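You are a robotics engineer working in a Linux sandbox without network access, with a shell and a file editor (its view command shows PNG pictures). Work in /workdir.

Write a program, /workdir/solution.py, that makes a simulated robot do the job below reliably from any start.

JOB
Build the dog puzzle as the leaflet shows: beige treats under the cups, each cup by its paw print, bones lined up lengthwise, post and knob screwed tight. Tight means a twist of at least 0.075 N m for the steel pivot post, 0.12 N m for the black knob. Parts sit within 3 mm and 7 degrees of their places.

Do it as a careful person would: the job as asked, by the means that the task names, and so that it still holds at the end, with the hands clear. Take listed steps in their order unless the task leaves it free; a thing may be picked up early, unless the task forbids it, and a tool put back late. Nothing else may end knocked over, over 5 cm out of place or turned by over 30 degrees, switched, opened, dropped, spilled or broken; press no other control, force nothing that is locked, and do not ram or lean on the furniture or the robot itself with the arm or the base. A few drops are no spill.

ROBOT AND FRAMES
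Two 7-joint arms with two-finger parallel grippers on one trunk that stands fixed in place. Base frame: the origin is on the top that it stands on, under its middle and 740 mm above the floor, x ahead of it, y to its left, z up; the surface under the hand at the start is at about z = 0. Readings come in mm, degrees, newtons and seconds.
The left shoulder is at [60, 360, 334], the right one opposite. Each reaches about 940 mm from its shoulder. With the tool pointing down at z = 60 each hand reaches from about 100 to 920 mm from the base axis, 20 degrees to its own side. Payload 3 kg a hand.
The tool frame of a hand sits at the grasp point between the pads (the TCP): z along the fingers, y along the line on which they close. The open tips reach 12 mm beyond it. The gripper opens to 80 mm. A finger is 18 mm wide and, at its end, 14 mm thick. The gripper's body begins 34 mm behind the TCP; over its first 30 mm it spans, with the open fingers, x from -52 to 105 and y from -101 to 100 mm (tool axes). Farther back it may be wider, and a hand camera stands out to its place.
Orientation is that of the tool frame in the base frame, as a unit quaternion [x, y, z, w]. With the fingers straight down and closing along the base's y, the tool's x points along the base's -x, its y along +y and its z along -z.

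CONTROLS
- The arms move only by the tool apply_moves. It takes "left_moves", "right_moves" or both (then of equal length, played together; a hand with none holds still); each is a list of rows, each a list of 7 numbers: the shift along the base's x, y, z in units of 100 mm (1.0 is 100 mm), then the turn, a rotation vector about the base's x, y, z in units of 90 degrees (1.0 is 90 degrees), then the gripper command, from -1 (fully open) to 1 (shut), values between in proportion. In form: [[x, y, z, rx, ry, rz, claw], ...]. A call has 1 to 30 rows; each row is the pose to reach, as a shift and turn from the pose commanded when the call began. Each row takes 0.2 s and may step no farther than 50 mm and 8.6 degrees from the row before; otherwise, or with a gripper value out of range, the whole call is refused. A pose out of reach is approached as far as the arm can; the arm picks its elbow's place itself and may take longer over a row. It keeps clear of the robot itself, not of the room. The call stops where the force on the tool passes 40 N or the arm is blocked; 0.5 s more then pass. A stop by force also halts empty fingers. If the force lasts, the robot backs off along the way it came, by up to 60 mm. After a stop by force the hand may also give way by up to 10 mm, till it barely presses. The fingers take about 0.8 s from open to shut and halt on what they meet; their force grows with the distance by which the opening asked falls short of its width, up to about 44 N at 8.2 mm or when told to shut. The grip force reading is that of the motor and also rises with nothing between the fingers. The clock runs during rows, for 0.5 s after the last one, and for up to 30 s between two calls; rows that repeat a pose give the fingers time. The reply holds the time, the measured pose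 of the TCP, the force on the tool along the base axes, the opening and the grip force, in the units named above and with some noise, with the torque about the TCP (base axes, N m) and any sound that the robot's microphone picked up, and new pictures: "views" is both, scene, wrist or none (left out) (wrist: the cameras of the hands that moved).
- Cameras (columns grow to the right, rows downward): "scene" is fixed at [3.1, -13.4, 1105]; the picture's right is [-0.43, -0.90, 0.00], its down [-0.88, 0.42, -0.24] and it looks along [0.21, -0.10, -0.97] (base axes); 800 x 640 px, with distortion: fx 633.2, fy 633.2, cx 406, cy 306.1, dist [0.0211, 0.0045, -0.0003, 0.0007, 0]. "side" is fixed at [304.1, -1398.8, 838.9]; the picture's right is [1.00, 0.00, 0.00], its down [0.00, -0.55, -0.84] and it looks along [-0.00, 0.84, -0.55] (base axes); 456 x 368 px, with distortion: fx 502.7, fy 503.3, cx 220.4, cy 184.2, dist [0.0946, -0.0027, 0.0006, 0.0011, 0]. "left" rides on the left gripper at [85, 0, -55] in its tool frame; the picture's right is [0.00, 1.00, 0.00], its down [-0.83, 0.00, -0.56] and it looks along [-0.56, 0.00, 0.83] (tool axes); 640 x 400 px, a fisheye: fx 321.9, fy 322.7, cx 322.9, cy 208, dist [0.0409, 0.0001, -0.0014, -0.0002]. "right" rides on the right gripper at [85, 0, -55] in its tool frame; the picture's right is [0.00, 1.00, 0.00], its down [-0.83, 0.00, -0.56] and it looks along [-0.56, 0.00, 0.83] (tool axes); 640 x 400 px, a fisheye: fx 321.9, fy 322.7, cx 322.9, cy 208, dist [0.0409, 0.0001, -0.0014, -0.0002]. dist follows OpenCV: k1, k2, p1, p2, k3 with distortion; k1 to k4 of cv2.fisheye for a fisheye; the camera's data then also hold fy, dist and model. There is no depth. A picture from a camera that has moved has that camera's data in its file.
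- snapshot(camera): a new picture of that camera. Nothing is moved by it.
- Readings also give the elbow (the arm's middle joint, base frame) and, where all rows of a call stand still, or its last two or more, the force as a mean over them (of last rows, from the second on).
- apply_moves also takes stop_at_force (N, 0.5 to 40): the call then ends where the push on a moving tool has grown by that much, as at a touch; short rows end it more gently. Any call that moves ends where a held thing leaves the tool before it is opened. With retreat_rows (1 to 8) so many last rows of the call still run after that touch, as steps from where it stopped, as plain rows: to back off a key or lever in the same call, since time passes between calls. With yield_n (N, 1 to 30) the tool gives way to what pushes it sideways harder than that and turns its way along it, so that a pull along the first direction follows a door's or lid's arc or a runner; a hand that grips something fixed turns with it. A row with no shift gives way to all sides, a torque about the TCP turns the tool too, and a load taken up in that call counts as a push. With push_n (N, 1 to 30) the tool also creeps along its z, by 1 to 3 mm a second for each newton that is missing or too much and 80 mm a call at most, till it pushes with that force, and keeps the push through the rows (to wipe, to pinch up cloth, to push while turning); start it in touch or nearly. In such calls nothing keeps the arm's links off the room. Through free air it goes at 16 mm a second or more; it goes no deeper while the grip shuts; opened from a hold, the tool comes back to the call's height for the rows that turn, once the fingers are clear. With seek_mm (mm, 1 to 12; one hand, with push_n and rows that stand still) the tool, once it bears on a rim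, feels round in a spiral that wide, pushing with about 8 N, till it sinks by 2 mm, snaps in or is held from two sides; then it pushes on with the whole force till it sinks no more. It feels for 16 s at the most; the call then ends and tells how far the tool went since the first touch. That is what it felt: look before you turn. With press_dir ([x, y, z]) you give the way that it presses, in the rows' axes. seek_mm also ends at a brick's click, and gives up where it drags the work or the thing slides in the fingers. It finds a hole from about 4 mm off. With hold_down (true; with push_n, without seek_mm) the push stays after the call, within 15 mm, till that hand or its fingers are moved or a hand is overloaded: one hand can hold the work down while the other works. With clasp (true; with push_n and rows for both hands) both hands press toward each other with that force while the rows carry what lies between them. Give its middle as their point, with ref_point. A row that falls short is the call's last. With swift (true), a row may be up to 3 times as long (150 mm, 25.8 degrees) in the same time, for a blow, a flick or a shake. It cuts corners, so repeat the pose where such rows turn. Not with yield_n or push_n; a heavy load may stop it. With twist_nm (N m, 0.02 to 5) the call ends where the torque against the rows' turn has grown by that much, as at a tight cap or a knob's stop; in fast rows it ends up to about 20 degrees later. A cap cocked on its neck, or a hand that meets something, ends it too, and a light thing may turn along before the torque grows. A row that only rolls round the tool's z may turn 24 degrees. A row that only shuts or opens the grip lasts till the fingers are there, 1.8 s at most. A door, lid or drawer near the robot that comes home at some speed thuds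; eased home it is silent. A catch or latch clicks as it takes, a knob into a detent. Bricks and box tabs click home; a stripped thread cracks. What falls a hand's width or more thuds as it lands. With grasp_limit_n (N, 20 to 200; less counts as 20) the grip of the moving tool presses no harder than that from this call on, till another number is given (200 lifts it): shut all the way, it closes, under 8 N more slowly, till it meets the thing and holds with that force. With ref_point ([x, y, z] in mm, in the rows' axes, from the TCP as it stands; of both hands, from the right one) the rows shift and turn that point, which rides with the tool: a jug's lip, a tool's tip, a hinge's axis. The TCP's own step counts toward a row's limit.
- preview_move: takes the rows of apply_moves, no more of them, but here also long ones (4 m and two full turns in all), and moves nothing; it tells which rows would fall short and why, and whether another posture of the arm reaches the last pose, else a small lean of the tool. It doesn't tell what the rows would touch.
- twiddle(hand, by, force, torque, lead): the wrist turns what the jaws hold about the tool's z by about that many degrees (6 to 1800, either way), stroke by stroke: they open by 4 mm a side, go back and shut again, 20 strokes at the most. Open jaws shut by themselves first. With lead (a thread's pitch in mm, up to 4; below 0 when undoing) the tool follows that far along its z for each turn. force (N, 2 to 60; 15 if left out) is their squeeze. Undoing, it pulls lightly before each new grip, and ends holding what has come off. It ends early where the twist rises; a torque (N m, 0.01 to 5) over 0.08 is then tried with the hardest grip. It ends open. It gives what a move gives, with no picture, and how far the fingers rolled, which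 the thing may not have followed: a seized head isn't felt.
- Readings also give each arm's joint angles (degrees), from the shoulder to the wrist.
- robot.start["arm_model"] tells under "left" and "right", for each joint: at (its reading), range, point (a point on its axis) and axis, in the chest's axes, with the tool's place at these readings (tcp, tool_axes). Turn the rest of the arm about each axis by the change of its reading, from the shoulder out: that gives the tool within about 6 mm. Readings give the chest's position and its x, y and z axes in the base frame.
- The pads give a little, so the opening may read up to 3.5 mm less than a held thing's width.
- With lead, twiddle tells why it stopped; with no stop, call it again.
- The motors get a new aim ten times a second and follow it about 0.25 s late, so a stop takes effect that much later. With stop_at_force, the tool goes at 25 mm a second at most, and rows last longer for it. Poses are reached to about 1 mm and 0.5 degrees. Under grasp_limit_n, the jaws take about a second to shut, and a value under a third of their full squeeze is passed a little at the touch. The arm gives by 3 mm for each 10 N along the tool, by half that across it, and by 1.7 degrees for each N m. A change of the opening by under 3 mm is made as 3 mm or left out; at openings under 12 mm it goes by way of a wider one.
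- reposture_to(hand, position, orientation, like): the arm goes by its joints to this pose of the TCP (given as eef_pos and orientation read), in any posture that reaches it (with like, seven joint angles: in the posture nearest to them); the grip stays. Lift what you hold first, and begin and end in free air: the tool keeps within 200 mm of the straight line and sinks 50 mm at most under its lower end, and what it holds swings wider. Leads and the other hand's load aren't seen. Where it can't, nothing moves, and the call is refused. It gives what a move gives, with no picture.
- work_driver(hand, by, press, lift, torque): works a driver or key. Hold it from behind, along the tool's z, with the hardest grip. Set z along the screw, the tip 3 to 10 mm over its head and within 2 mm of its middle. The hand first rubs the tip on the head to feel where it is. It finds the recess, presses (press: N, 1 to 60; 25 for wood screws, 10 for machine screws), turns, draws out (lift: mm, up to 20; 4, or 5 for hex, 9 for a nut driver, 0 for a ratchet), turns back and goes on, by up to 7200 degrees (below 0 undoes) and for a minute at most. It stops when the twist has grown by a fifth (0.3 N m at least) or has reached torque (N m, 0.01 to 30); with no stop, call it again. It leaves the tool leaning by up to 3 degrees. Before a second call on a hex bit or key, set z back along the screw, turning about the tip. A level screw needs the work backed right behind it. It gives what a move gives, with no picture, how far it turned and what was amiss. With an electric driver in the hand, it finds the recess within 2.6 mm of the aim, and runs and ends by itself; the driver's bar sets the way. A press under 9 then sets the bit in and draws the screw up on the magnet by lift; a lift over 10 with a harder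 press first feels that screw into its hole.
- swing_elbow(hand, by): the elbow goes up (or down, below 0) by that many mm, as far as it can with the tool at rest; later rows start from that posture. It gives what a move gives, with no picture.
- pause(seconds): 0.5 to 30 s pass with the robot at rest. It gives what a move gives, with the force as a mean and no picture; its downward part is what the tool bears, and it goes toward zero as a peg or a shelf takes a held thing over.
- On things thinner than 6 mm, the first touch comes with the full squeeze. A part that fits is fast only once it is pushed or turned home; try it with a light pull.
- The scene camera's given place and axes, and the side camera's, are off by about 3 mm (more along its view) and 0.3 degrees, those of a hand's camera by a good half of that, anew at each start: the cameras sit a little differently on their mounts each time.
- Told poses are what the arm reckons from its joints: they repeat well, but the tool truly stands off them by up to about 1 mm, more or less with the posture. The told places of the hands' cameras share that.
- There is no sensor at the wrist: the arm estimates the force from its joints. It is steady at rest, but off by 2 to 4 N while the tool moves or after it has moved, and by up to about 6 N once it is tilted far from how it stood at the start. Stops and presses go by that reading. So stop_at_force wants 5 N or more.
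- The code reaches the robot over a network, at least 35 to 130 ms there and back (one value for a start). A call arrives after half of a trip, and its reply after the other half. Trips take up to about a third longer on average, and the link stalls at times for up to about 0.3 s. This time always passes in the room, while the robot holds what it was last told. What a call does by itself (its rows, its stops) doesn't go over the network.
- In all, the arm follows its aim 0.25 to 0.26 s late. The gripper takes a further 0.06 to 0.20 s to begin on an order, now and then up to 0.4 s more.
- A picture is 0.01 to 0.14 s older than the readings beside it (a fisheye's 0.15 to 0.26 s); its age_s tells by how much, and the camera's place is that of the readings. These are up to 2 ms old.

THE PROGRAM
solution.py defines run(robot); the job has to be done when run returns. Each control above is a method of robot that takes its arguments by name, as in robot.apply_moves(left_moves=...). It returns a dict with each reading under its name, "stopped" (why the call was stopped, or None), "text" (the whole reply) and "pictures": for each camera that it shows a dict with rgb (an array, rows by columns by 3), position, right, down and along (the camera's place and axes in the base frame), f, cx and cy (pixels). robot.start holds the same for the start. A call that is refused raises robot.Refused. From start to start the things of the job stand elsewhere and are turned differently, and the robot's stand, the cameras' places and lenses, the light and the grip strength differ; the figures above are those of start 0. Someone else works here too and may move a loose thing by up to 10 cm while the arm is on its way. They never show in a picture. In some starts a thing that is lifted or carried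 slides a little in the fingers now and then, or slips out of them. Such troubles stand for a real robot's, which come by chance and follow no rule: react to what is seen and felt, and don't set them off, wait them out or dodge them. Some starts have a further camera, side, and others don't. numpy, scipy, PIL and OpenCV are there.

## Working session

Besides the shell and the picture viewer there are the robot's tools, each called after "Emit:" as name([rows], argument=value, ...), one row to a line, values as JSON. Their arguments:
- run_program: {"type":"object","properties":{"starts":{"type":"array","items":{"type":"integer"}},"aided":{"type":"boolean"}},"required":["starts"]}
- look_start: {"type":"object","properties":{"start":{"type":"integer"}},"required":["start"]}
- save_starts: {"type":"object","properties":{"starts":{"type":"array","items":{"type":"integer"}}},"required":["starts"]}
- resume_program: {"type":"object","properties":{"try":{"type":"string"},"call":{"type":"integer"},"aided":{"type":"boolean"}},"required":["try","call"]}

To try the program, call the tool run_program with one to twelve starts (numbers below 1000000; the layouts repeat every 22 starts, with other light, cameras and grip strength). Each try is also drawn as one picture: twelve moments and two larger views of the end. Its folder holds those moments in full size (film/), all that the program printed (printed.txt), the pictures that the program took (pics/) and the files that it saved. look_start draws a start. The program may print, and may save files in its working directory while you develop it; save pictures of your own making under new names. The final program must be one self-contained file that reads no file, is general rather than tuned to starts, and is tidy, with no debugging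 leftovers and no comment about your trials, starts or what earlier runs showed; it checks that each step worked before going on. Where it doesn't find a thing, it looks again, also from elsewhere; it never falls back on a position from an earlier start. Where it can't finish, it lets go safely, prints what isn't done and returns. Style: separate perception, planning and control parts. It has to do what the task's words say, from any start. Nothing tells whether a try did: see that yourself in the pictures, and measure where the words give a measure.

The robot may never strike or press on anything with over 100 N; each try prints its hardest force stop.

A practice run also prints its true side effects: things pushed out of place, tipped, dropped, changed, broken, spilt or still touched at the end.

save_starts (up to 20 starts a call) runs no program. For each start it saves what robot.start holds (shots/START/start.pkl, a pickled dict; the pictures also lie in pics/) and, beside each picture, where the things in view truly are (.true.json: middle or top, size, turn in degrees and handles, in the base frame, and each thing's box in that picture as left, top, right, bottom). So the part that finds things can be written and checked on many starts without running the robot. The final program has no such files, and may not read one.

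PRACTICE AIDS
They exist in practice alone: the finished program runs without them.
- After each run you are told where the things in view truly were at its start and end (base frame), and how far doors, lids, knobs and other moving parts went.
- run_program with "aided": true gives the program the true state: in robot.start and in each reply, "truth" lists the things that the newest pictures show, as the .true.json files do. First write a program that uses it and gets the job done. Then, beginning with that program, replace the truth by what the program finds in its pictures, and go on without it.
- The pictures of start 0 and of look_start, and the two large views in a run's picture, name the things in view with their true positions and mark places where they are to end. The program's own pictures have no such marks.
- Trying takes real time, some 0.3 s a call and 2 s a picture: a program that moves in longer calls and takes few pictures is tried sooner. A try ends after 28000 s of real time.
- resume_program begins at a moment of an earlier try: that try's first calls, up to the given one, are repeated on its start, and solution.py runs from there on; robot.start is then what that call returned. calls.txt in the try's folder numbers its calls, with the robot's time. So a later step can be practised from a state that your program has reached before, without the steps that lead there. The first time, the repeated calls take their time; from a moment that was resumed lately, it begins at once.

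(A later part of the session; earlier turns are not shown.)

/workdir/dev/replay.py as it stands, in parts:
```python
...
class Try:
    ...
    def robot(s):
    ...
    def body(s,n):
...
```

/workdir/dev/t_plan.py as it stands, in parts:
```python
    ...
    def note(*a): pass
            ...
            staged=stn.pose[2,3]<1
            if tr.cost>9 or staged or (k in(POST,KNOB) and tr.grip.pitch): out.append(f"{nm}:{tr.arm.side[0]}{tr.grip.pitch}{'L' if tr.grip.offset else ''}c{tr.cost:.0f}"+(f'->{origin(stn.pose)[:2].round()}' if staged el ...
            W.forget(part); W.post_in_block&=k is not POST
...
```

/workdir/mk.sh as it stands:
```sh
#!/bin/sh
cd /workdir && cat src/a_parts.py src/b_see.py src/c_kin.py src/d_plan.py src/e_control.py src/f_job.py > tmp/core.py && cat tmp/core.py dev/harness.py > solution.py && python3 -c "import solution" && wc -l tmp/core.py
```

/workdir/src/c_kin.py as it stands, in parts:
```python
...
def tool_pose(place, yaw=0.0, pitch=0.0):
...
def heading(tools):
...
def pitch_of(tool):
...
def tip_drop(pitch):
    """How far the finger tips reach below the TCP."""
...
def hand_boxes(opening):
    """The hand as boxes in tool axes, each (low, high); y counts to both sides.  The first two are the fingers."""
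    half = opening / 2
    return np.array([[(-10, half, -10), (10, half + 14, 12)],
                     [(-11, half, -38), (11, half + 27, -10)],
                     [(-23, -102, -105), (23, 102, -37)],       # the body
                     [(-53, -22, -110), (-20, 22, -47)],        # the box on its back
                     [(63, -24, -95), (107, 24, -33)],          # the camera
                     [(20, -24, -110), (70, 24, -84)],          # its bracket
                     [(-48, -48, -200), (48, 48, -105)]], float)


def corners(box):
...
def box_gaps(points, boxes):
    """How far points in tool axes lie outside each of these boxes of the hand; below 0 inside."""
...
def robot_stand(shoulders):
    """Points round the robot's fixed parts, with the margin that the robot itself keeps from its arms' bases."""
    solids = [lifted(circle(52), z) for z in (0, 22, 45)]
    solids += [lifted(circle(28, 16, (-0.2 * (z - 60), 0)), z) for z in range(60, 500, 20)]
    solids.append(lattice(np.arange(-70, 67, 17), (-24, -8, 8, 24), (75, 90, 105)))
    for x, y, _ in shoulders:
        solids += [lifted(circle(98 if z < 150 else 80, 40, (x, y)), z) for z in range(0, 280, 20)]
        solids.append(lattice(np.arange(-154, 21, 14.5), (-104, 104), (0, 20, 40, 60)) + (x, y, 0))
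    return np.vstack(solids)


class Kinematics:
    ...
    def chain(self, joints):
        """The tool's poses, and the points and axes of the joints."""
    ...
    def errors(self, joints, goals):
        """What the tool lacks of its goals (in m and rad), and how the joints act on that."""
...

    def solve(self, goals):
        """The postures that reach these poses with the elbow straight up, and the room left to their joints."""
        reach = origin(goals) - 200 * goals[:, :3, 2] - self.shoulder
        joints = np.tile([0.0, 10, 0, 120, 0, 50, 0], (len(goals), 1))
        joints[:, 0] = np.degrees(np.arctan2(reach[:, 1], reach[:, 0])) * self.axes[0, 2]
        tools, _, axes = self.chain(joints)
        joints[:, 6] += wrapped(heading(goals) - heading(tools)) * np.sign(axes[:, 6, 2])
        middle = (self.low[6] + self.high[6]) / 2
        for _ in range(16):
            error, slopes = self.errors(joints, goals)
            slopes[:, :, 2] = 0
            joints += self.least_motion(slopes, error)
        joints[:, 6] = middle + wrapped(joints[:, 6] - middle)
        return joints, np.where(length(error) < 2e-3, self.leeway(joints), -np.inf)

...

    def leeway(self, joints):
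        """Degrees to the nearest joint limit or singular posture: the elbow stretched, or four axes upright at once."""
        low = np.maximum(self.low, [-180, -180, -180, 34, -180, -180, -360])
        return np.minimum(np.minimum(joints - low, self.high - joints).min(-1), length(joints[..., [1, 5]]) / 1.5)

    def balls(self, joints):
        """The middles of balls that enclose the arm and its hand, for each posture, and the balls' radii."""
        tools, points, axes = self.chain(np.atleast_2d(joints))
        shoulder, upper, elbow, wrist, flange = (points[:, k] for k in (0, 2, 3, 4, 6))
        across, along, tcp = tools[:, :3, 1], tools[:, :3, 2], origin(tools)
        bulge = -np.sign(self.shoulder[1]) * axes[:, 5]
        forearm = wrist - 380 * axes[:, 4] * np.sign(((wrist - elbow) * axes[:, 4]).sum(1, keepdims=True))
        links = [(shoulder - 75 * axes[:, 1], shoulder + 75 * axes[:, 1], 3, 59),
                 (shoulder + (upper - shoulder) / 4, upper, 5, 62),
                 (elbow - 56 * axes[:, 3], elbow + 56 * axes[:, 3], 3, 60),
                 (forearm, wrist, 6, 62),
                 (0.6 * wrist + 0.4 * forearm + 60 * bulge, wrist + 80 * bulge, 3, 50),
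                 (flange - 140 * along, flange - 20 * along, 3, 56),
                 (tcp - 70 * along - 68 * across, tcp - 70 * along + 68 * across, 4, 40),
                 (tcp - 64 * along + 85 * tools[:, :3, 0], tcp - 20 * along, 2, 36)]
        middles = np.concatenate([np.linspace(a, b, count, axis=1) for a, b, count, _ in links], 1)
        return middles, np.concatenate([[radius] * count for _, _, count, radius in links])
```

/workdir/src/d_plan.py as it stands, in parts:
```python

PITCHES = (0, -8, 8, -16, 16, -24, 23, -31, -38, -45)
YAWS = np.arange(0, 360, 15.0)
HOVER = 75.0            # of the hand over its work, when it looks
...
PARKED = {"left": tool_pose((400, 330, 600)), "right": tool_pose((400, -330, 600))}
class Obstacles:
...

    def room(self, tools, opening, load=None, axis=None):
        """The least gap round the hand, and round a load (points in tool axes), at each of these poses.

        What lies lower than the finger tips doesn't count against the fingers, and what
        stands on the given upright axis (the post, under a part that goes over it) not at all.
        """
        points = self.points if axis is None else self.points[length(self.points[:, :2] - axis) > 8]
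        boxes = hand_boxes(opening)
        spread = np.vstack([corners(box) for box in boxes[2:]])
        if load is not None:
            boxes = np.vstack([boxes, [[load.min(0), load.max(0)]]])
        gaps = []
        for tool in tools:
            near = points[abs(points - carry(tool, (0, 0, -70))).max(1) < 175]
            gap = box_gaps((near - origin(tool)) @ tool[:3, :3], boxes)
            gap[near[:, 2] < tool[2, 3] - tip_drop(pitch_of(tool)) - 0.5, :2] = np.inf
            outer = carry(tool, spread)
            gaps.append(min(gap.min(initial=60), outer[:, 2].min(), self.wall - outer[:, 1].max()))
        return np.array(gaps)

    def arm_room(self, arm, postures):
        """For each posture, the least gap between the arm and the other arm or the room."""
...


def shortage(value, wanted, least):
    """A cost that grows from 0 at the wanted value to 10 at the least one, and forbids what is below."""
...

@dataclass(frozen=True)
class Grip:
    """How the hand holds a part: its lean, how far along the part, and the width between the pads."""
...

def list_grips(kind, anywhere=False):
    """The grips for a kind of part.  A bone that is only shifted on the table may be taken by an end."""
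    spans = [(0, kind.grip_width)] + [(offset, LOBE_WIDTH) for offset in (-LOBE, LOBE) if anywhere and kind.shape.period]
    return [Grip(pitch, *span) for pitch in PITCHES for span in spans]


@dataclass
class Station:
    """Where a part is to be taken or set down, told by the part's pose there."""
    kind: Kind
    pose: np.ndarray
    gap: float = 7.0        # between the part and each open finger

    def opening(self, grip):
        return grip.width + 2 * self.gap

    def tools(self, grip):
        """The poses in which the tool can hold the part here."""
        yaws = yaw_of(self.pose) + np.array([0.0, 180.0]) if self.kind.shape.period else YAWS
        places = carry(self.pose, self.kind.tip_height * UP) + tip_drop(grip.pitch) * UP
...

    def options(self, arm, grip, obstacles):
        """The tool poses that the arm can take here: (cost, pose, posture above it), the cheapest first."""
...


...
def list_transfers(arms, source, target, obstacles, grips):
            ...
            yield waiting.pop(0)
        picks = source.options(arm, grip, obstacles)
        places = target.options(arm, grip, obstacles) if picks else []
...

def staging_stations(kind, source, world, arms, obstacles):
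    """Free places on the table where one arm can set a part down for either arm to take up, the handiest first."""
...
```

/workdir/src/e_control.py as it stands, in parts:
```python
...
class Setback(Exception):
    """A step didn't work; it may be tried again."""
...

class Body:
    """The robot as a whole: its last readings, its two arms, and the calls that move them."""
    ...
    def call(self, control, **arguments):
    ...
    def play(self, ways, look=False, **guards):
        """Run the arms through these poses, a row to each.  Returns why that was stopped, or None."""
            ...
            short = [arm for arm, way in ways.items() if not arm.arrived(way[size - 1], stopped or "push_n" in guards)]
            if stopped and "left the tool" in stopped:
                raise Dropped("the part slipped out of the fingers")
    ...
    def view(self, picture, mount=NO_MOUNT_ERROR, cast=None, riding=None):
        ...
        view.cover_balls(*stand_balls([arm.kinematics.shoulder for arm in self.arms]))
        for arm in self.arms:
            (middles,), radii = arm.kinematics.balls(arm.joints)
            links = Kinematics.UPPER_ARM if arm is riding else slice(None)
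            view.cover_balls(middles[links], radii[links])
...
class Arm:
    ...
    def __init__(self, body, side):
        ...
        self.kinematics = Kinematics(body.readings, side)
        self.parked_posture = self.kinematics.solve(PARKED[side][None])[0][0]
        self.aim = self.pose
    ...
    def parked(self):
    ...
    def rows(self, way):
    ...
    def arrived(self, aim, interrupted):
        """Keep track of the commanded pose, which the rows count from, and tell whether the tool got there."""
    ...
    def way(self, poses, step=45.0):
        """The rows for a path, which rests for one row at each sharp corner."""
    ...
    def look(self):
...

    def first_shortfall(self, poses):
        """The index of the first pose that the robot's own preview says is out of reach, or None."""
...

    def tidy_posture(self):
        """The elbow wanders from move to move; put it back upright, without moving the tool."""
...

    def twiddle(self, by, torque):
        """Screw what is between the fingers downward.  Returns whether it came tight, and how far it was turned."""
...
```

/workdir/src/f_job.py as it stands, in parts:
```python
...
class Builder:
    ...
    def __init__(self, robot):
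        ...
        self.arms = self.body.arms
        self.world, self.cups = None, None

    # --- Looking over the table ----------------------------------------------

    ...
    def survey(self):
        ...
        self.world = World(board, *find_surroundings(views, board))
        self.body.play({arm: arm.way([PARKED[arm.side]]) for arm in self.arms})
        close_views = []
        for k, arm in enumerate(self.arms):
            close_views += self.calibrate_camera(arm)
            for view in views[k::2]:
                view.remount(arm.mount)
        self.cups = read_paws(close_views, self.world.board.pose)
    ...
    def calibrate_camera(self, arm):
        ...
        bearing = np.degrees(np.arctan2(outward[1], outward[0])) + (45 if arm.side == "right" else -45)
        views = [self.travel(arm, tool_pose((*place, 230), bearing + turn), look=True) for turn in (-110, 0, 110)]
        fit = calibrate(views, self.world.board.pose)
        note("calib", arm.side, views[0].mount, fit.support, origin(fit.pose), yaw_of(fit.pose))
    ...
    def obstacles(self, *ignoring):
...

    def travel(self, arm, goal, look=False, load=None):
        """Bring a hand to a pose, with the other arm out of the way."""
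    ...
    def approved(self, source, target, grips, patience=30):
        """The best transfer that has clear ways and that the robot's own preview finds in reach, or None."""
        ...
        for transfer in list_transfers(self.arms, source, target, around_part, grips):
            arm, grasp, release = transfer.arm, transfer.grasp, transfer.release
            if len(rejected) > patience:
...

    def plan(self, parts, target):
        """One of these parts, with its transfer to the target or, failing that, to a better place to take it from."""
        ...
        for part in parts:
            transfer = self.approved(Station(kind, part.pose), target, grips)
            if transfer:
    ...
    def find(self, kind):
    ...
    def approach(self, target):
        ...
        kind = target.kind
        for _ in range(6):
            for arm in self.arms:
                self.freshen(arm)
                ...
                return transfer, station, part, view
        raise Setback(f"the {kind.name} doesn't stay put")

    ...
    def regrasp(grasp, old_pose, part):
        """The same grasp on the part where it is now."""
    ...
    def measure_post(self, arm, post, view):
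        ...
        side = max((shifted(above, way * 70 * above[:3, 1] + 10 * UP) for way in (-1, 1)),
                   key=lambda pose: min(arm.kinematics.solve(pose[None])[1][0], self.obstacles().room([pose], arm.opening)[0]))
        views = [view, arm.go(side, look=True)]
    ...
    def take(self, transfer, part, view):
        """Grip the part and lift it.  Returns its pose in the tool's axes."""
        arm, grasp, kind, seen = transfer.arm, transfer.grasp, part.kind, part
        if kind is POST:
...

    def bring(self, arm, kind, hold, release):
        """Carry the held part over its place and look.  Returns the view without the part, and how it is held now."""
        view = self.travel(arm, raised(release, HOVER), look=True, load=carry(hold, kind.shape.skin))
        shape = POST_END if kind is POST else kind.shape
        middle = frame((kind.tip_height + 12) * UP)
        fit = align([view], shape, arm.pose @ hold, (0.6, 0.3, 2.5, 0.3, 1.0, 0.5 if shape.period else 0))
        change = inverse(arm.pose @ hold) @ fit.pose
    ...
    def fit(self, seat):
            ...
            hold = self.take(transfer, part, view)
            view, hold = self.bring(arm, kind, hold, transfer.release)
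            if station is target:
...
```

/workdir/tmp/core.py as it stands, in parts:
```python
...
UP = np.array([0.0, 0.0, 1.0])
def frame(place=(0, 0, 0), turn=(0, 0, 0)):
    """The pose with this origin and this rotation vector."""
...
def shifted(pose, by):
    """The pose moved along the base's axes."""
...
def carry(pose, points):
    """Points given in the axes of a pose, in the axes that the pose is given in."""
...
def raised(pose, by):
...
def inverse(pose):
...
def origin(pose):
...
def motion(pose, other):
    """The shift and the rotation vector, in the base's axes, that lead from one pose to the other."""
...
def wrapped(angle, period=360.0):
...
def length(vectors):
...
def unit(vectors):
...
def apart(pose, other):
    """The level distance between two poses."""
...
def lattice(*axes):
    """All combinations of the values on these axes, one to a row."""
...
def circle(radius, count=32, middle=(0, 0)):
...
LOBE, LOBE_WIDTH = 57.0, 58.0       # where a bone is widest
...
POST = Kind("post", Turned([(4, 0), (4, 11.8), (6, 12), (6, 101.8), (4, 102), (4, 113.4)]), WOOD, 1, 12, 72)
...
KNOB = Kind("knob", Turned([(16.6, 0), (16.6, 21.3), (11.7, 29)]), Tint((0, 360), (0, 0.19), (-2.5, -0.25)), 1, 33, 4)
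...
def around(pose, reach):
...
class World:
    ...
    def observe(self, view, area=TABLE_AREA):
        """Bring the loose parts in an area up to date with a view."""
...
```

Emit:
run_program(starts=[0], aided=true)

```text
start 0: the program ran to its end; ended at 15 s after 6 calls; force stops 0; side effects: none; picture: runs/014_start0/film.png
truly, at the start (base frame, mm): puzzle board middle [318.0, -225.0, 15.0], turned -89.0 degrees; beige dog treat middle [156.0, -66.0, 8.0], turned 114.0 degrees; red hiding cup middle [368.0, 162.0, 26.0], turned 21.0 degrees; beige dog treat middle [112.0, 7.0, 8.0], turned -60.0 degrees; blue hiding cup middle [220.0, 182.0, 26.0], turned -44.0 degrees; beige dog treat middle [353.0, -1.0, 8.0], turned -104.0 degrees; yellow hiding cup middle [507.0, -106.0, 26.0], turned 54.0 degrees; beige dog treat middle [346.0, 66.0, 8.0], turned -170.0 degrees; green hiding cup middle [637.0, 49.0, 26.0], turned -67.0 degrees; orange treat bone middle [112.0, -528.0, 11.0], turned 80.0 degrees; brown dog treat middle [240.0, -15.0, 8.0], turned 23.0 degrees; brown dog treat middle [261.0, 65.0, 8.0], turned -113.0 degrees; teal treat bone middle [301.0, -509.0, 11.0], turned -54.0 degrees; brown dog treat middle [522.0, -11.0, 8.0], turned -147.0 degrees; brown dog treat middle [572.0, -52.0, 8.0], turned -173.0 degrees; white cover bone middle [414.0, -480.0, 8.0], turned -90.0 degrees
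truly, at the end (base frame, mm): puzzle board middle [318.0, -225.0, 15.0], turned -89.0 degrees; beige dog treat middle [156.0, -66.0, 8.0], turned 114.0 degrees; red hiding cup middle [368.0, 162.0, 26.0], turned 21.0 degrees; beige dog treat middle [112.0, 7.0, 8.0], turned -60.0 degrees; blue hiding cup middle [220.0, 182.0, 26.0], turned -44.0 degrees; beige dog treat middle [353.0, -1.0, 8.0], turned -104.0 degrees; yellow hiding cup middle [507.0, -106.0, 26.0], turned 54.0 degrees; beige dog treat middle [346.0, 66.0, 8.0], turned -170.0 degrees; green hiding cup middle [637.0, 49.0, 26.0], turned -67.0 degrees; orange treat bone middle [112.0, -528.0, 11.0], turned 80.0 degrees; brown dog treat middle [240.0, -15.0, 8.0], turned 23.0 degrees; brown dog treat middle [261.0, 65.0, 8.0], turned -113.0 degrees; teal treat bone middle [301.0, -509.0, 11.0], turned -54.0 degrees; brown dog treat middle [522.0, -11.0, 8.0], turned -147.0 degrees; brown dog treat middle [572.0, -52.0, 8.0], turned -173.0 degrees; white cover bone middle [414.0, -480.0, 8.0], turned -90.0 degrees
```

```bash
cd /workdir && cat runs/014_start0/log.txt | cut -c1-260; ls runs/014_start0/film; cat runs/014_start0/film/*.json 2>/dev/null | head -c 700
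```

```text
#1 t2 rp right t 0.00 1.70 dq [26.4 -6.9 0.1 -31.2 0.0 38.1 26.6] err [-0.2 -0.2 0.2 0.1 -0.0 -0.1 -0.2] [-0.7 0.0 0.6] [-0.1 -0.2 -0.0] None chest axes: [[1.0, 0.0, 0.0], [0.0, 1.0, 0.0], [0.0, 0.0, 1.0]]
#2 t8 rp left t 1.70 8.00 dq [41.7 -11.6 -5.1 35.3 12.0 -42.9 -232.1] err [-5.9 0.0 5.9 0.0 -1.3 -0.1 0.8] [0.1 0.2 0.3] [-0.0 0.2 0.0] None chest axes: [[1.0, 0.0, 0.0], [0.0, 1.0, 0.0], [0.0, 0.0, 1.0]]
#3 t11 rp left t 8.00 11.30 dq [-46.2 4.3 -5.9 -2.5 5.5 17.5 105.0] err [1.3 -0.0 -1.4 0.1 0.5 0.1 -0.5] [-0.3 0.3 -0.2] [-0.1 0.1 -0.1] None chest axes: [[1.0, 0.0001, 0.0], [-0.0001, 1.0, 0.0], [0.0, 0.0, 1.0]]
#4 t12 rp left t 11.30 12.20 dq [-1.5 -2.8 1.4 -1.2 -1.4 3.7 1.6] err [1.4 0.0 -1.5 0.1 0.4 -0.0 -0.5] [-0.3 -0.3 -0.4] [-0.0 -0.2 -0.2] None chest axes: [[1.0, 0.0, 0.0], [0.0, 1.0, 0.0], [0.0, 0.0, 1.0]]
#5 t14 rp left t 12.20 13.60 dq [12.9 -8.9 1.5 12.3 0.3 -5.8 13.5] err [-5.4 -0.1 5.4 0.1 -0.1 -0.1 -0.1] [-0.3 -0.2 0.3] [-0.0 -0.2 -0.2] None chest axes: [[1.0, 0.0, 0.0], [0.0, 1.0, 0.0], [0.0, 0.0, 1.0]]
#6 t15 [0.3 0.1 -0.1] [-0.0 0.0 -0.1]
#6 t15 END real 8.22 cpu 0.04
00_0s.png
01_0s.png
02_8s.png
03_8s.png
04_8s.png
05_8s.png
06_14s.png
07_14s.png
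08_14s.png
09_14s.png
10_15s.png
11_15s.png
```

```bash
cd /workdir && cp -r src tmp/src_v1 && python3 - <<'E'
p='src/c_kin.py'; s=open(p).read()
s=s.replace('''                     [(-53, -22, -110), (-20, 22, -47)],        # the box on its back
                     [(63, -24, -95), (107, 24, -33)],          # the camera
''','''                     [(-52, -21, -110), (-20, 21, -49)],        # the box on its back
                     [(65, -22, -90), (105, 22, -43)],          # the camera
''').replace("[(20, -24, -110), (70, 24, -84)],","[(20, -12, -110), (70, 12, -80)],")
s=s.replace("circle(98 if z < 150 else 80, 40, (x, y)), z) for z in range(0, 280, 20)]","circle(93 if z < 160 else 78, 60, (x, y)), z) for z in range(0, 280, 14)]")
s=s.replace("lattice(np.arange(-154, 21, 14.5), (-104, 104), (0, 20, 40, 60))","lattice(np.arange(-154, -20, 14.5), (-104, 104), (0, 20, 40, 60))")
a=s.index('    def solve(self, goals):'); b=s.index('    def leeway(self')
s=s[:a]+'''    def solve(self, goals, swivel=0.0):
        """The postures that reach these poses with the third joint at this angle; at 0 the elbow stands straight up."""
        def bearing(points):
            return np.degrees(np.arctan2(*(points - self.shoulder)[:, 1::-1].T))

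        joints = np.tile([0.0, 10, 0, 120, 0, 50, 0], (len(goals), 1))
        joints[:, 2] = swivel
        joints[:, 1] += 0.6 * abs(joints[:, 2])
        joints[:, 4] = -0.5 * joints[:, 2]
        wrists = origin(goals) - 200 * goals[:, :3, 2]
        joints[:, 0] = wrapped(bearing(wrists) - bearing(self.chain(joints)[1][:, 6])) * self.axes[0, 2]
        tools, _, axes = self.chain(joints)
        joints[:, 6] += wrapped(heading(goals) - heading(tools)) * np.sign(axes[:, 6, 2])
        joints = self.follow(joints, goals, 16, held=[2])
        middle = (self.low[6] + self.high[6]) / 2
        joints[:, 6] = middle + wrapped(joints[:, 6] - middle)
        return joints

    def follow(self, joints, goals, rounds=8, held=()):
        """The postures that reach the goals from these with the least motion, as the robot's rows do."""
        for _ in range(rounds):
            error, slopes = self.errors(joints, goals)
            slopes[:, :, held] = 0
            back = slopes.transpose(0, 2, 1)
            step = np.degrees(back @ np.linalg.solve(slopes @ back + 1e-5 * np.eye(6), error[..., None]))[..., 0]
            joints = joints + step / np.maximum(abs(step).max(1, keepdims=True) / 25, 1)
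        return joints

'''+s[b:]
a=s.index('    def leeway(self'); b=s.index('    def balls(self')
s=s[:a]+'''    def leeway(self, joints, goals):
        """Degrees to the nearest joint limit or singular posture; -inf where the posture misses its goal."""
        low = np.maximum(self.low, [-180, -180, -180, 34, -180, -180, -360])      # the elbow is straight at 27
        room = np.minimum(np.minimum(joints - low, self.high - joints).min(-1), length(joints[..., [1, 5]]) / 1.5)
        return np.where(length(self.errors(joints, goals)[0]) < 2e-3, room, -np.inf)

'''+s[b:]
open(p,'w').write(s)

p='src/d_plan.py'; s=open(p).read()
s=s.replace("PITCHES = (0, -8, 8, -16, 16, -24, 23, -31, -38, -45)\n","PITCHES = (0, -8, 8, -16, 16, -24, 24, -31, 29, -38, -45)\nSWIVELS = (0, -35, 35, -70, 70, -100, 100)\n")
a=s.index('    def room(self'); b=s.index('    def arm_room')
s=s[:a]+'''    def room(self, tools, opening, load=None, station=None):
        """The least gap round the hand, and round a load (points in tool axes), at each of these poses.

        At a station, what lies lower than the finger tips doesn't count against the fingers,
        and what stands on its axis (the post, under a part that goes over it) not at all.
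        """
        boxes, points = hand_boxes(opening), self.points
        if load is not None:
            boxes = np.vstack([boxes, [[load.min(0), load.max(0)]]])
        if station is not None:
            points = points[length(points[:, :2] - origin(station.pose)[:2]) > 8]
        spread = np.vstack([corners(box) * (1, side, 1) for box in boxes[0 if station is None else 2:] for side in (1, -1)])
        gaps = []
        for tool in tools:
            near = points[abs(points - carry(tool, (0, 0, -60))).max(1) < 170]
            gap = box_gaps((near - origin(tool)) @ tool[:3, :3], boxes)
            if station is not None:
                gap[near[:, 2] < tool[2, 3] - tip_drop(pitch_of(tool)) - 0.5, :2] = np.inf
            outer = carry(tool, spread)
            gaps.append(min(gap.min(initial=60), outer[:, 2].min(), self.wall - outer[:, 1].max()))
        return np.array(gaps)

'''+s[b:]
a=s.index('def list_grips'); b=s.index('@dataclass\nclass Station')
s=s[:a]+'''def list_grips(kind, anywhere=False):
    """The grips for a kind of part.  One that is only shifted on the table may also be taken off its middle."""
    grips = [Grip(pitch, 0, kind.grip_width) for pitch in PITCHES]
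    if anywhere and kind.shape.period:
        grips += [Grip(pitch, offset, LOBE_WIDTH) for pitch in PITCHES for offset in (-LOBE, LOBE)]
    elif anywhere:
        grips += [Grip(max(PITCHES), offset, kind.grip_width) for offset in (-4, -8)]
    return grips


@dataclass
class Stance:
    """A pose of the tool at its work, and the arm's posture over it."""
    cost: float
    tool: np.ndarray
    posture: np.ndarray


'''+s[b:]
a=s.index('    def options(self'); b=s.index('def staging_stations')
s=s[:a]+'''    def stances(self, arm, grip, obstacles):
        """The stances that the arm can take here with this grip, the cheapest first."""
        tools, kinematics = self.tools(grip), arm.kinematics
        load = carry(inverse(tools[0]) @ self.pose, self.kind.shape.skin)
        if box_gaps(load, hand_boxes(grip.width)[2:]).min() < 3:
            return []
        swivels = SWIVELS if length(origin(self.pose)[:2] - kinematics.shoulder[:2]) < 330 else SWIVELS[:1]
        swivel, goals = np.repeat(swivels, len(tools)), np.tile(tools, (len(swivels), 1, 1))
        low = kinematics.solve(goals, swivel)
        high = kinematics.follow(low, raised(goals, HOVER))
        costs = abs(swivel) / 14 + shortage(np.minimum(
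            kinematics.leeway(low, goals), kinematics.leeway(high, raised(goals, HOVER))), 15, 3)
        open_ = costs < np.inf
        if open_.any():
            costs[open_] += shortage(np.minimum(*(obstacles.arm_room(arm, part[open_]) for part in (low, high))), 25, 2)
        best = costs.reshape(len(swivels), -1).argmin(0) * len(tools) + np.arange(len(tools))
        best = best[costs[best] < np.inf]
        costs[best] += 2 * shortage(obstacles.room(goals[best], self.opening(grip), station=self), 15, 3)
        return sorted((Stance(costs[k], goals[k], high[k]) for k in best if costs[k] < np.inf), key=lambda stance: stance.cost)


@dataclass
class Transfer:
    """A way for one arm to bring a part from one station to another."""
    cost: float
    arm: "Arm"
    grip: Grip
    pick: Stance
    place: Stance


def list_transfers(arms, source, target, obstacles, grips):
    """Yields the transfers between two stations that reach and obstacles allow, the cheapest first."""
    lean_cost = 0.8 if target.kind in (POST, KNOB) else 0.25
    choices = [(lean_cost * abs(grip.pitch) + min(abs(grip.offset), 6) + 2 * arm.parked, arm, grip)
               for arm in arms for grip in grips]
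    waiting = []
    for base, arm, grip in sorted(choices, key=lambda choice: choice[0]):
        while waiting and waiting[0].cost <= base:
            yield waiting.pop(0)
        picks = source.stances(arm, grip, obstacles)
        places = target.stances(arm, grip, obstacles) if picks else []
        for pick in picks if places else []:
            ends = [Transfer(base + pick.cost + place.cost + travel_cost(arm.joints, pick.posture, place.posture),
                             arm, grip, pick, place) for place in places]
            waiting += sorted(ends, key=lambda transfer: transfer.cost)[::3 if len(ends) > 4 else 1][:3]
        waiting.sort(key=lambda transfer: transfer.cost)
    yield from waiting


def travel_cost(*postures):
    return abs(np.diff(postures, axis=0)).max(1).sum() / 80


def retreats(arm, posture):
    """Postures on the way from this one up and into the open: (height gained, the postures passed)."""
    kinematics = arm.kinematics
    tool = kinematics.chain(posture[None])[0][0]
    toward_hub = np.array([380, np.clip(tool[1, 3], -150, 150), tool[2, 3]]) - origin(tool)
    yield 0, []
    for rise, pull in ((50, 0), (40, 70), (110, 0), (100, 130), (200, 100)):
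        goal = shifted(tool, rise * UP + unit(toward_hub) * min(pull, length(toward_hub)))[None]
        via = kinematics.follow(posture[None], goal, 12)
        if kinematics.leeway(via, goal)[0] > 1:
            yield rise + pull, [via[0]]


def plan_route(arm, start, goal, obstacles, opening, load=None):
    """Postures to pass, each along a straight line in the joints, from one posture to another.  None if no way is clear."""
    def gaps(postures):
        tools = arm.kinematics.chain(postures)[0]
        return np.c_[obstacles.room(tools, opening, load), obstacles.arm_room(arm, postures)]

    def clear(one, other):
        key = one.tobytes(), other.tobytes()
        if key not in known:
            postures = np.linspace(one, other, 3 + int(length((other - one) * (1, 1, 1, 1, 0.5, 0.5, 0.25)) / 2.5))
            nearness = np.stack([np.exp(-abs(postures - end).max(1, keepdims=True) / 40) for end in (start, goal)])
            wanted = np.array([25, 8]) - (nearness * lacks[:, None]).max(0)
            known[key] = all((gaps(postures[k::4]) > wanted[k::4]).all() for k in range(3, -1, -1) if k < len(postures))
        return known[key]

    known, lacks = {}, np.maximum(np.array([25, 8]) + 3 - gaps(np.array([start, goal])), 0) * 1.3
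    detours = itertools.product(retreats(arm, start), retreats(arm, goal))
    for (_, outward), (_, inward) in sorted(detours, key=lambda pair: pair[0][0] + pair[1][0]):
        route = [start, *outward, *inward, goal]
        if all(clear(one, other) for one, other in zip(route, route[1:])):
            return route[1:]
    return None


def gentle_legs(kinematics, start, end):
    """A straight move of the joints, cut into legs on which the tool neither strays nor sags much."""
    places = origin(kinematics.chain(np.linspace(start, end, 9))[0])
    stray = length(places - np.linspace(places[0], places[-1], 9)).max()
    if stray < 110 and min(places[0, 2], places[-1, 2]) - places[:, 2].min() < 25:
        return [end]
    middle = (start + end) / 2
    return gentle_legs(kinematics, start, middle) + gentle_legs(kinematics, middle, end)


'''+s[b:]
open(p,'w').write(s)

p='src/e_control.py'; s=open(p).read()
s=s.replace("self.kinematics.solve(PARKED[side][None])[0][0]","self.kinematics.solve(PARKED[side][None])[0]")
a=s.index('    def tidy_posture'); b=s.index('    def twiddle')
s=s[:a]+'''    def swing(self, route, goal):
        """Move by the joints through these postures; the last one stands for the goal."""
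        legs = [leg for start, end in zip([self.joints, *route], route) for leg in gentle_legs(self.kinematics, start, end)]
        for posture, pose in zip(legs, [*self.kinematics.chain(np.array(legs))[0][:-1], goal]):
            q0, t0 = self.joints, self.body.readings["time_s"]
            stopped = self.body.call("reposture_to", hand=self.side, position=origin(pose).tolist(), like=posture.tolist(),
                                     orientation=Rotation.from_matrix(pose[:3, :3]).as_quat().tolist())["stopped"]
            if abs(self.joints - posture).max() > 8 or self.body.readings["time_s"] - t0 > abs(posture - q0).max() / 40 + 1.3: note("SWING", self.joints - posture, posture - q0, self.body.readings["time_s"] - t0)
            if not self.arrived(pose, stopped) or stopped:
                raise (Dropped if slipped(stopped) else Setback)(f"the {self.side} arm was stopped: {stopped}")

'''+s[b:]
s=s.replace('''            if stopped and "left the tool" in stopped:''','''            if slipped(stopped):''')
s=s.replace('''class Body:''','''def slipped(stopped):
    return "left the tool" in (stopped or "")


class Body:''')
a=s.index('    def first_shortfall'); b=s.index('    def swing')
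s=s[:a]+'''    def can_reach(self, pose):
        """Whether the robot's own preview finds the straight way to this pose in reach."""
        return "fall short" not in self.body.robot.preview_move(**{self.side + "_moves": self.rows([pose])})["text"]

'''+s[b:]
open(p,'w').write(s)

p='src/f_job.py'; s=open(p).read()
a=s.index('    def travel(self'); b=s.index('    def plan(self')
s=s[:a]+'''    def travel(self, arm, goal, posture=None, load=None):
        """Bring a hand to a pose, with the other arm parked."""
        for other in self.arms:
            if other is not arm and not other.parked:
                self.park(other)
        posture = arm.kinematics.solve(goal[None])[0] if posture is None else posture
        route = plan_route(arm, arm.joints, posture, self.obstacles(), arm.width, load)
        if route is None:
            raise Setback(f"the {arm.side} arm has no clear way")
        arm.swing(route, goal)

    def park(self, arm):
        route = plan_route(arm, arm.joints, arm.parked_posture, self.obstacles(), arm.width)
        if route is None:
            raise Setback(f"the {arm.side} arm has no clear way to its rest")
        arm.swing(route, PARKED[arm.side])

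    def workable(self, source, target, grips, patience=30):
        """The best transfer that has clear ways and hasn't been found out of reach before, or None."""
        without_part, with_part, blocked = self.obstacles(source), self.obstacles(), list(self.out_of_reach)
        for transfer in list_transfers(self.arms, source, target, without_part, grips):
            arm, pick, place = transfer.arm, transfer.pick, transfer.place
            if len(blocked) > len(self.out_of_reach) + patience:
                break
            if any(owner is arm and max(map(length, motion(tool, end.tool))) < 5 for owner, tool in blocked for end in (pick, place)):
                continue
            load = carry(inverse(pick.tool) @ source.pose, source.kind.shape.skin)
            if not plan_route(arm, arm.joints, pick.posture, with_part, max(arm.width, source.opening(transfer.grip))):
                note("no way there", arm.side, heading(pick.tool), transfer.grip)
                blocked.append((arm, pick.tool))
            elif not plan_route(arm, pick.posture, place.posture, without_part, transfer.grip.width, load):
                note("no way on", arm.side, heading(pick.tool), transfer.grip, heading(place.tool))
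                blocked.append((None, place.tool))
            else:
                return transfer
        return None

'''+s[b:]
s=s.replace("self.approved(","self.workable(").replace("source.options(","source.stances(")
s=s.replace("        self.world, self.cups = None, None\n","        self.world, self.cups = None, None\n        self.out_of_reach = []\n")
s=s.replace("        self.body.play({arm: arm.way([PARKED[arm.side]]) for arm in self.arms})\n","        for arm in self.arms:\n            arm.swing([arm.parked_posture], PARKED[arm.side])\n")
s=s.replace('''        views = [self.travel(arm, tool_pose((*place, 230), bearing + turn), look=True) for turn in (-110, 0, 110)]
''','''        views = []
        for turn in (-110, 0, 110):
            self.travel(arm, tool_pose((*place, 230), bearing + turn))
            views.append(arm.look())
''')
a=s.index('        for _ in range(6):\n            for arm in self.arms:'); b=s.index('        raise Setback(f"the {kind.name} doesn\'t stay put")')
s=s[:a]+'''        for _ in range(10):
            expected, transfer, station = self.plan(self.find(kind), target)
            arm, pick = transfer.arm, transfer.pick
            note("plan", kind.name, origin(expected.pose), arm.side, transfer.cost, heading(pick.tool), transfer.grip, pick.posture,
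                 heading(transfer.place.tool), "direct" if station is target else origin(station.pose))
            self.travel(arm, raised(pick.tool, HOVER), pick.posture)
            arm.opening = Station(kind, expected.pose).opening(transfer.grip)
            view = arm.look()
            self.world.observe(view, around(expected.pose, 130))
            part = min(self.find(kind), key=lambda part: apart(part.pose, expected.pose))
            grasp = self.regrasp(pick.tool, expected.pose, part)
            note("seen", origin(part.pose), part.score, apart(part.pose, expected.pose))
            if apart(grasp, pick.tool) > 10 or self.obstacles(part).room([grasp], arm.opening, station=part)[0] < 2:
                continue
            if arm.can_reach(grasp):
                pick.tool = grasp
                return transfer, station, part, view
            self.out_of_reach.append((arm, grasp))
'''+s[b:]
s=s.replace("min(arm.kinematics.solve(pose[None])[1][0], self.obstacles()","min(arm.leeway_at(pose), self.obstacles()")
s=s.replace("transfer.arm, transfer.grasp, part.kind","transfer.arm, transfer.pick.tool, part.kind")
s=s.replace('''    def bring(self, arm, kind, hold, release):''','''    def bring(self, arm, kind, hold, place):''')
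s=s.replace('''        view = self.travel(arm, raised(release, HOVER), look=True, load=carry(hold, kind.shape.skin))
''','''        self.travel(arm, raised(place.tool, HOVER), place.posture, carry(hold, kind.shape.skin))
        view = arm.look()
''').replace("        middle = frame((kind.tip_height + 12) * UP)\n","")
s=s.replace("self.bring(arm, kind, hold, transfer.release)","self.bring(arm, kind, hold, transfer.place)").replace("transfer.release","transfer.place.tool")
open(p,'w').write(s)
p='src/e_control.py'; s=open(p).read()
s=s.replace('''    def can_reach(''','''    def leeway_at(self, pose):
        """The room left to the joints if the tool went straight to this pose."""
        return self.kinematics.leeway(self.kinematics.follow(self.joints[None], pose[None]), pose[None])[0]

    def can_reach(''')
open(p,'w').write(s)
p='dev/t_plan.py'; s=open(p).read()
s=s.replace("""out.append(f"{nm}:{tr.arm.side[0]}{tr.grip.pitch}{'L' if tr.grip.offset else ''}c{tr.cost:.0f}\"""","""out.append(f"{nm}:{tr.arm.side[0]}{tr.grip.pitch}{'L' if tr.grip.offset else ''}{'s' if abs(tr.pick.posture[2])>25 else ''}{'S' if abs(tr.place.posture[2])>25 else ''}c{tr.cost:.0f}\"""").replace("tr.cost>9 or","tr.cost>14 or")
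open(p,'w').write(s)
E
./mk.sh && (python3 dev/t_plan.py $(seq 0 10) > tmp/p1.txt 2>&1 & python3 dev/t_plan.py $(seq 11 21) > tmp/p2.txt 2>&1; wait; cat tmp/p1.txt tmp/p2.txt | sed 's/[a-z]*:unseen//g')
```

```text
1575 tmp/core.py
0 [ 318. -225.] 9s ora:r-38sc27  kno:r0Sc18
1 [ 279. -220.] 12s ora:FAIL[ 150. -521.] whi:r-38c14 kno:l8c30
2 [ 279. -247.] 10s blu:l-45c18 ora:r-38c17 tea:r-38c19 whi:r-38c16 kno:r16Sc32
3 [ 300. -184.] 9s  ora:r-38c14 kno:r-8c18
4 [257. 181.] 16s bei:l-45c29 bei:FAIL[188. 377.] blu:l-38c14 gre:l-45c22 bro:l-45c18
5 [ 260. -185.] 10s ora:r-38c22 tea:r-38c19  kno:r-16c24
6 [ 285. -228.] 9s ora:r-45Lc25->[ 470. -103.] tea:r-38c16 whi:r-38c18 
7 [ 286. -121.] 15s ora:r-38Lc30->[445. -21.] tea:r-38c14 
8 [ 261. -222.] 10s bei:r24c15  ora:r-38c19 tea:r-38c16 whi:r-8Lc15->[470. -47.] 
9 [284. 186.] 14s bei:FAIL[165. 387.] gre:l-45c17 ora:l-16c16 bro:l-38c17
10 [305. -10.] 7s kno:r0c16
11 [ 298. -208.] 11s bei:r24c17 ora:FAIL[ 189. -471.] kno:r-16c20
12 [305. 190.] 15s bei:l-8c17 bei:FAIL[177. 327.] red:l-45c14 whi:r0c15
13 [ 322. -186.] 9s ora:r-38c18 
14 [ 321. -222.] 10s ora:r-38Lc21->[445.  78.] tea:r-38c17 whi:r-24c23 kno:r-16c19
15 [ 324. -133.] 10s spa:l16c18 ora:r-38c23
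16 [ 264. -210.] 12s bei:l24c19 blu:l-45c17 ora:r-45Lc25->[495. -85.] tea:r-38c16 kno:r-24c26
17 [ 294. -219.] 12s ora:r-38c20  kno:r8Sc24
18 [277.  81.] 7s bei:r-38c28 
19 [ 286. -190.] 9s ora:FAIL[ 200. -478.] kno:r-16c20
20 [323. -21.] 6s bei:r29c27 ora:l-38c27
21 [ 303. -211.] 63s ora:FAIL[ 132. -530.] tea:r-38c16 kno:r-16c19
```

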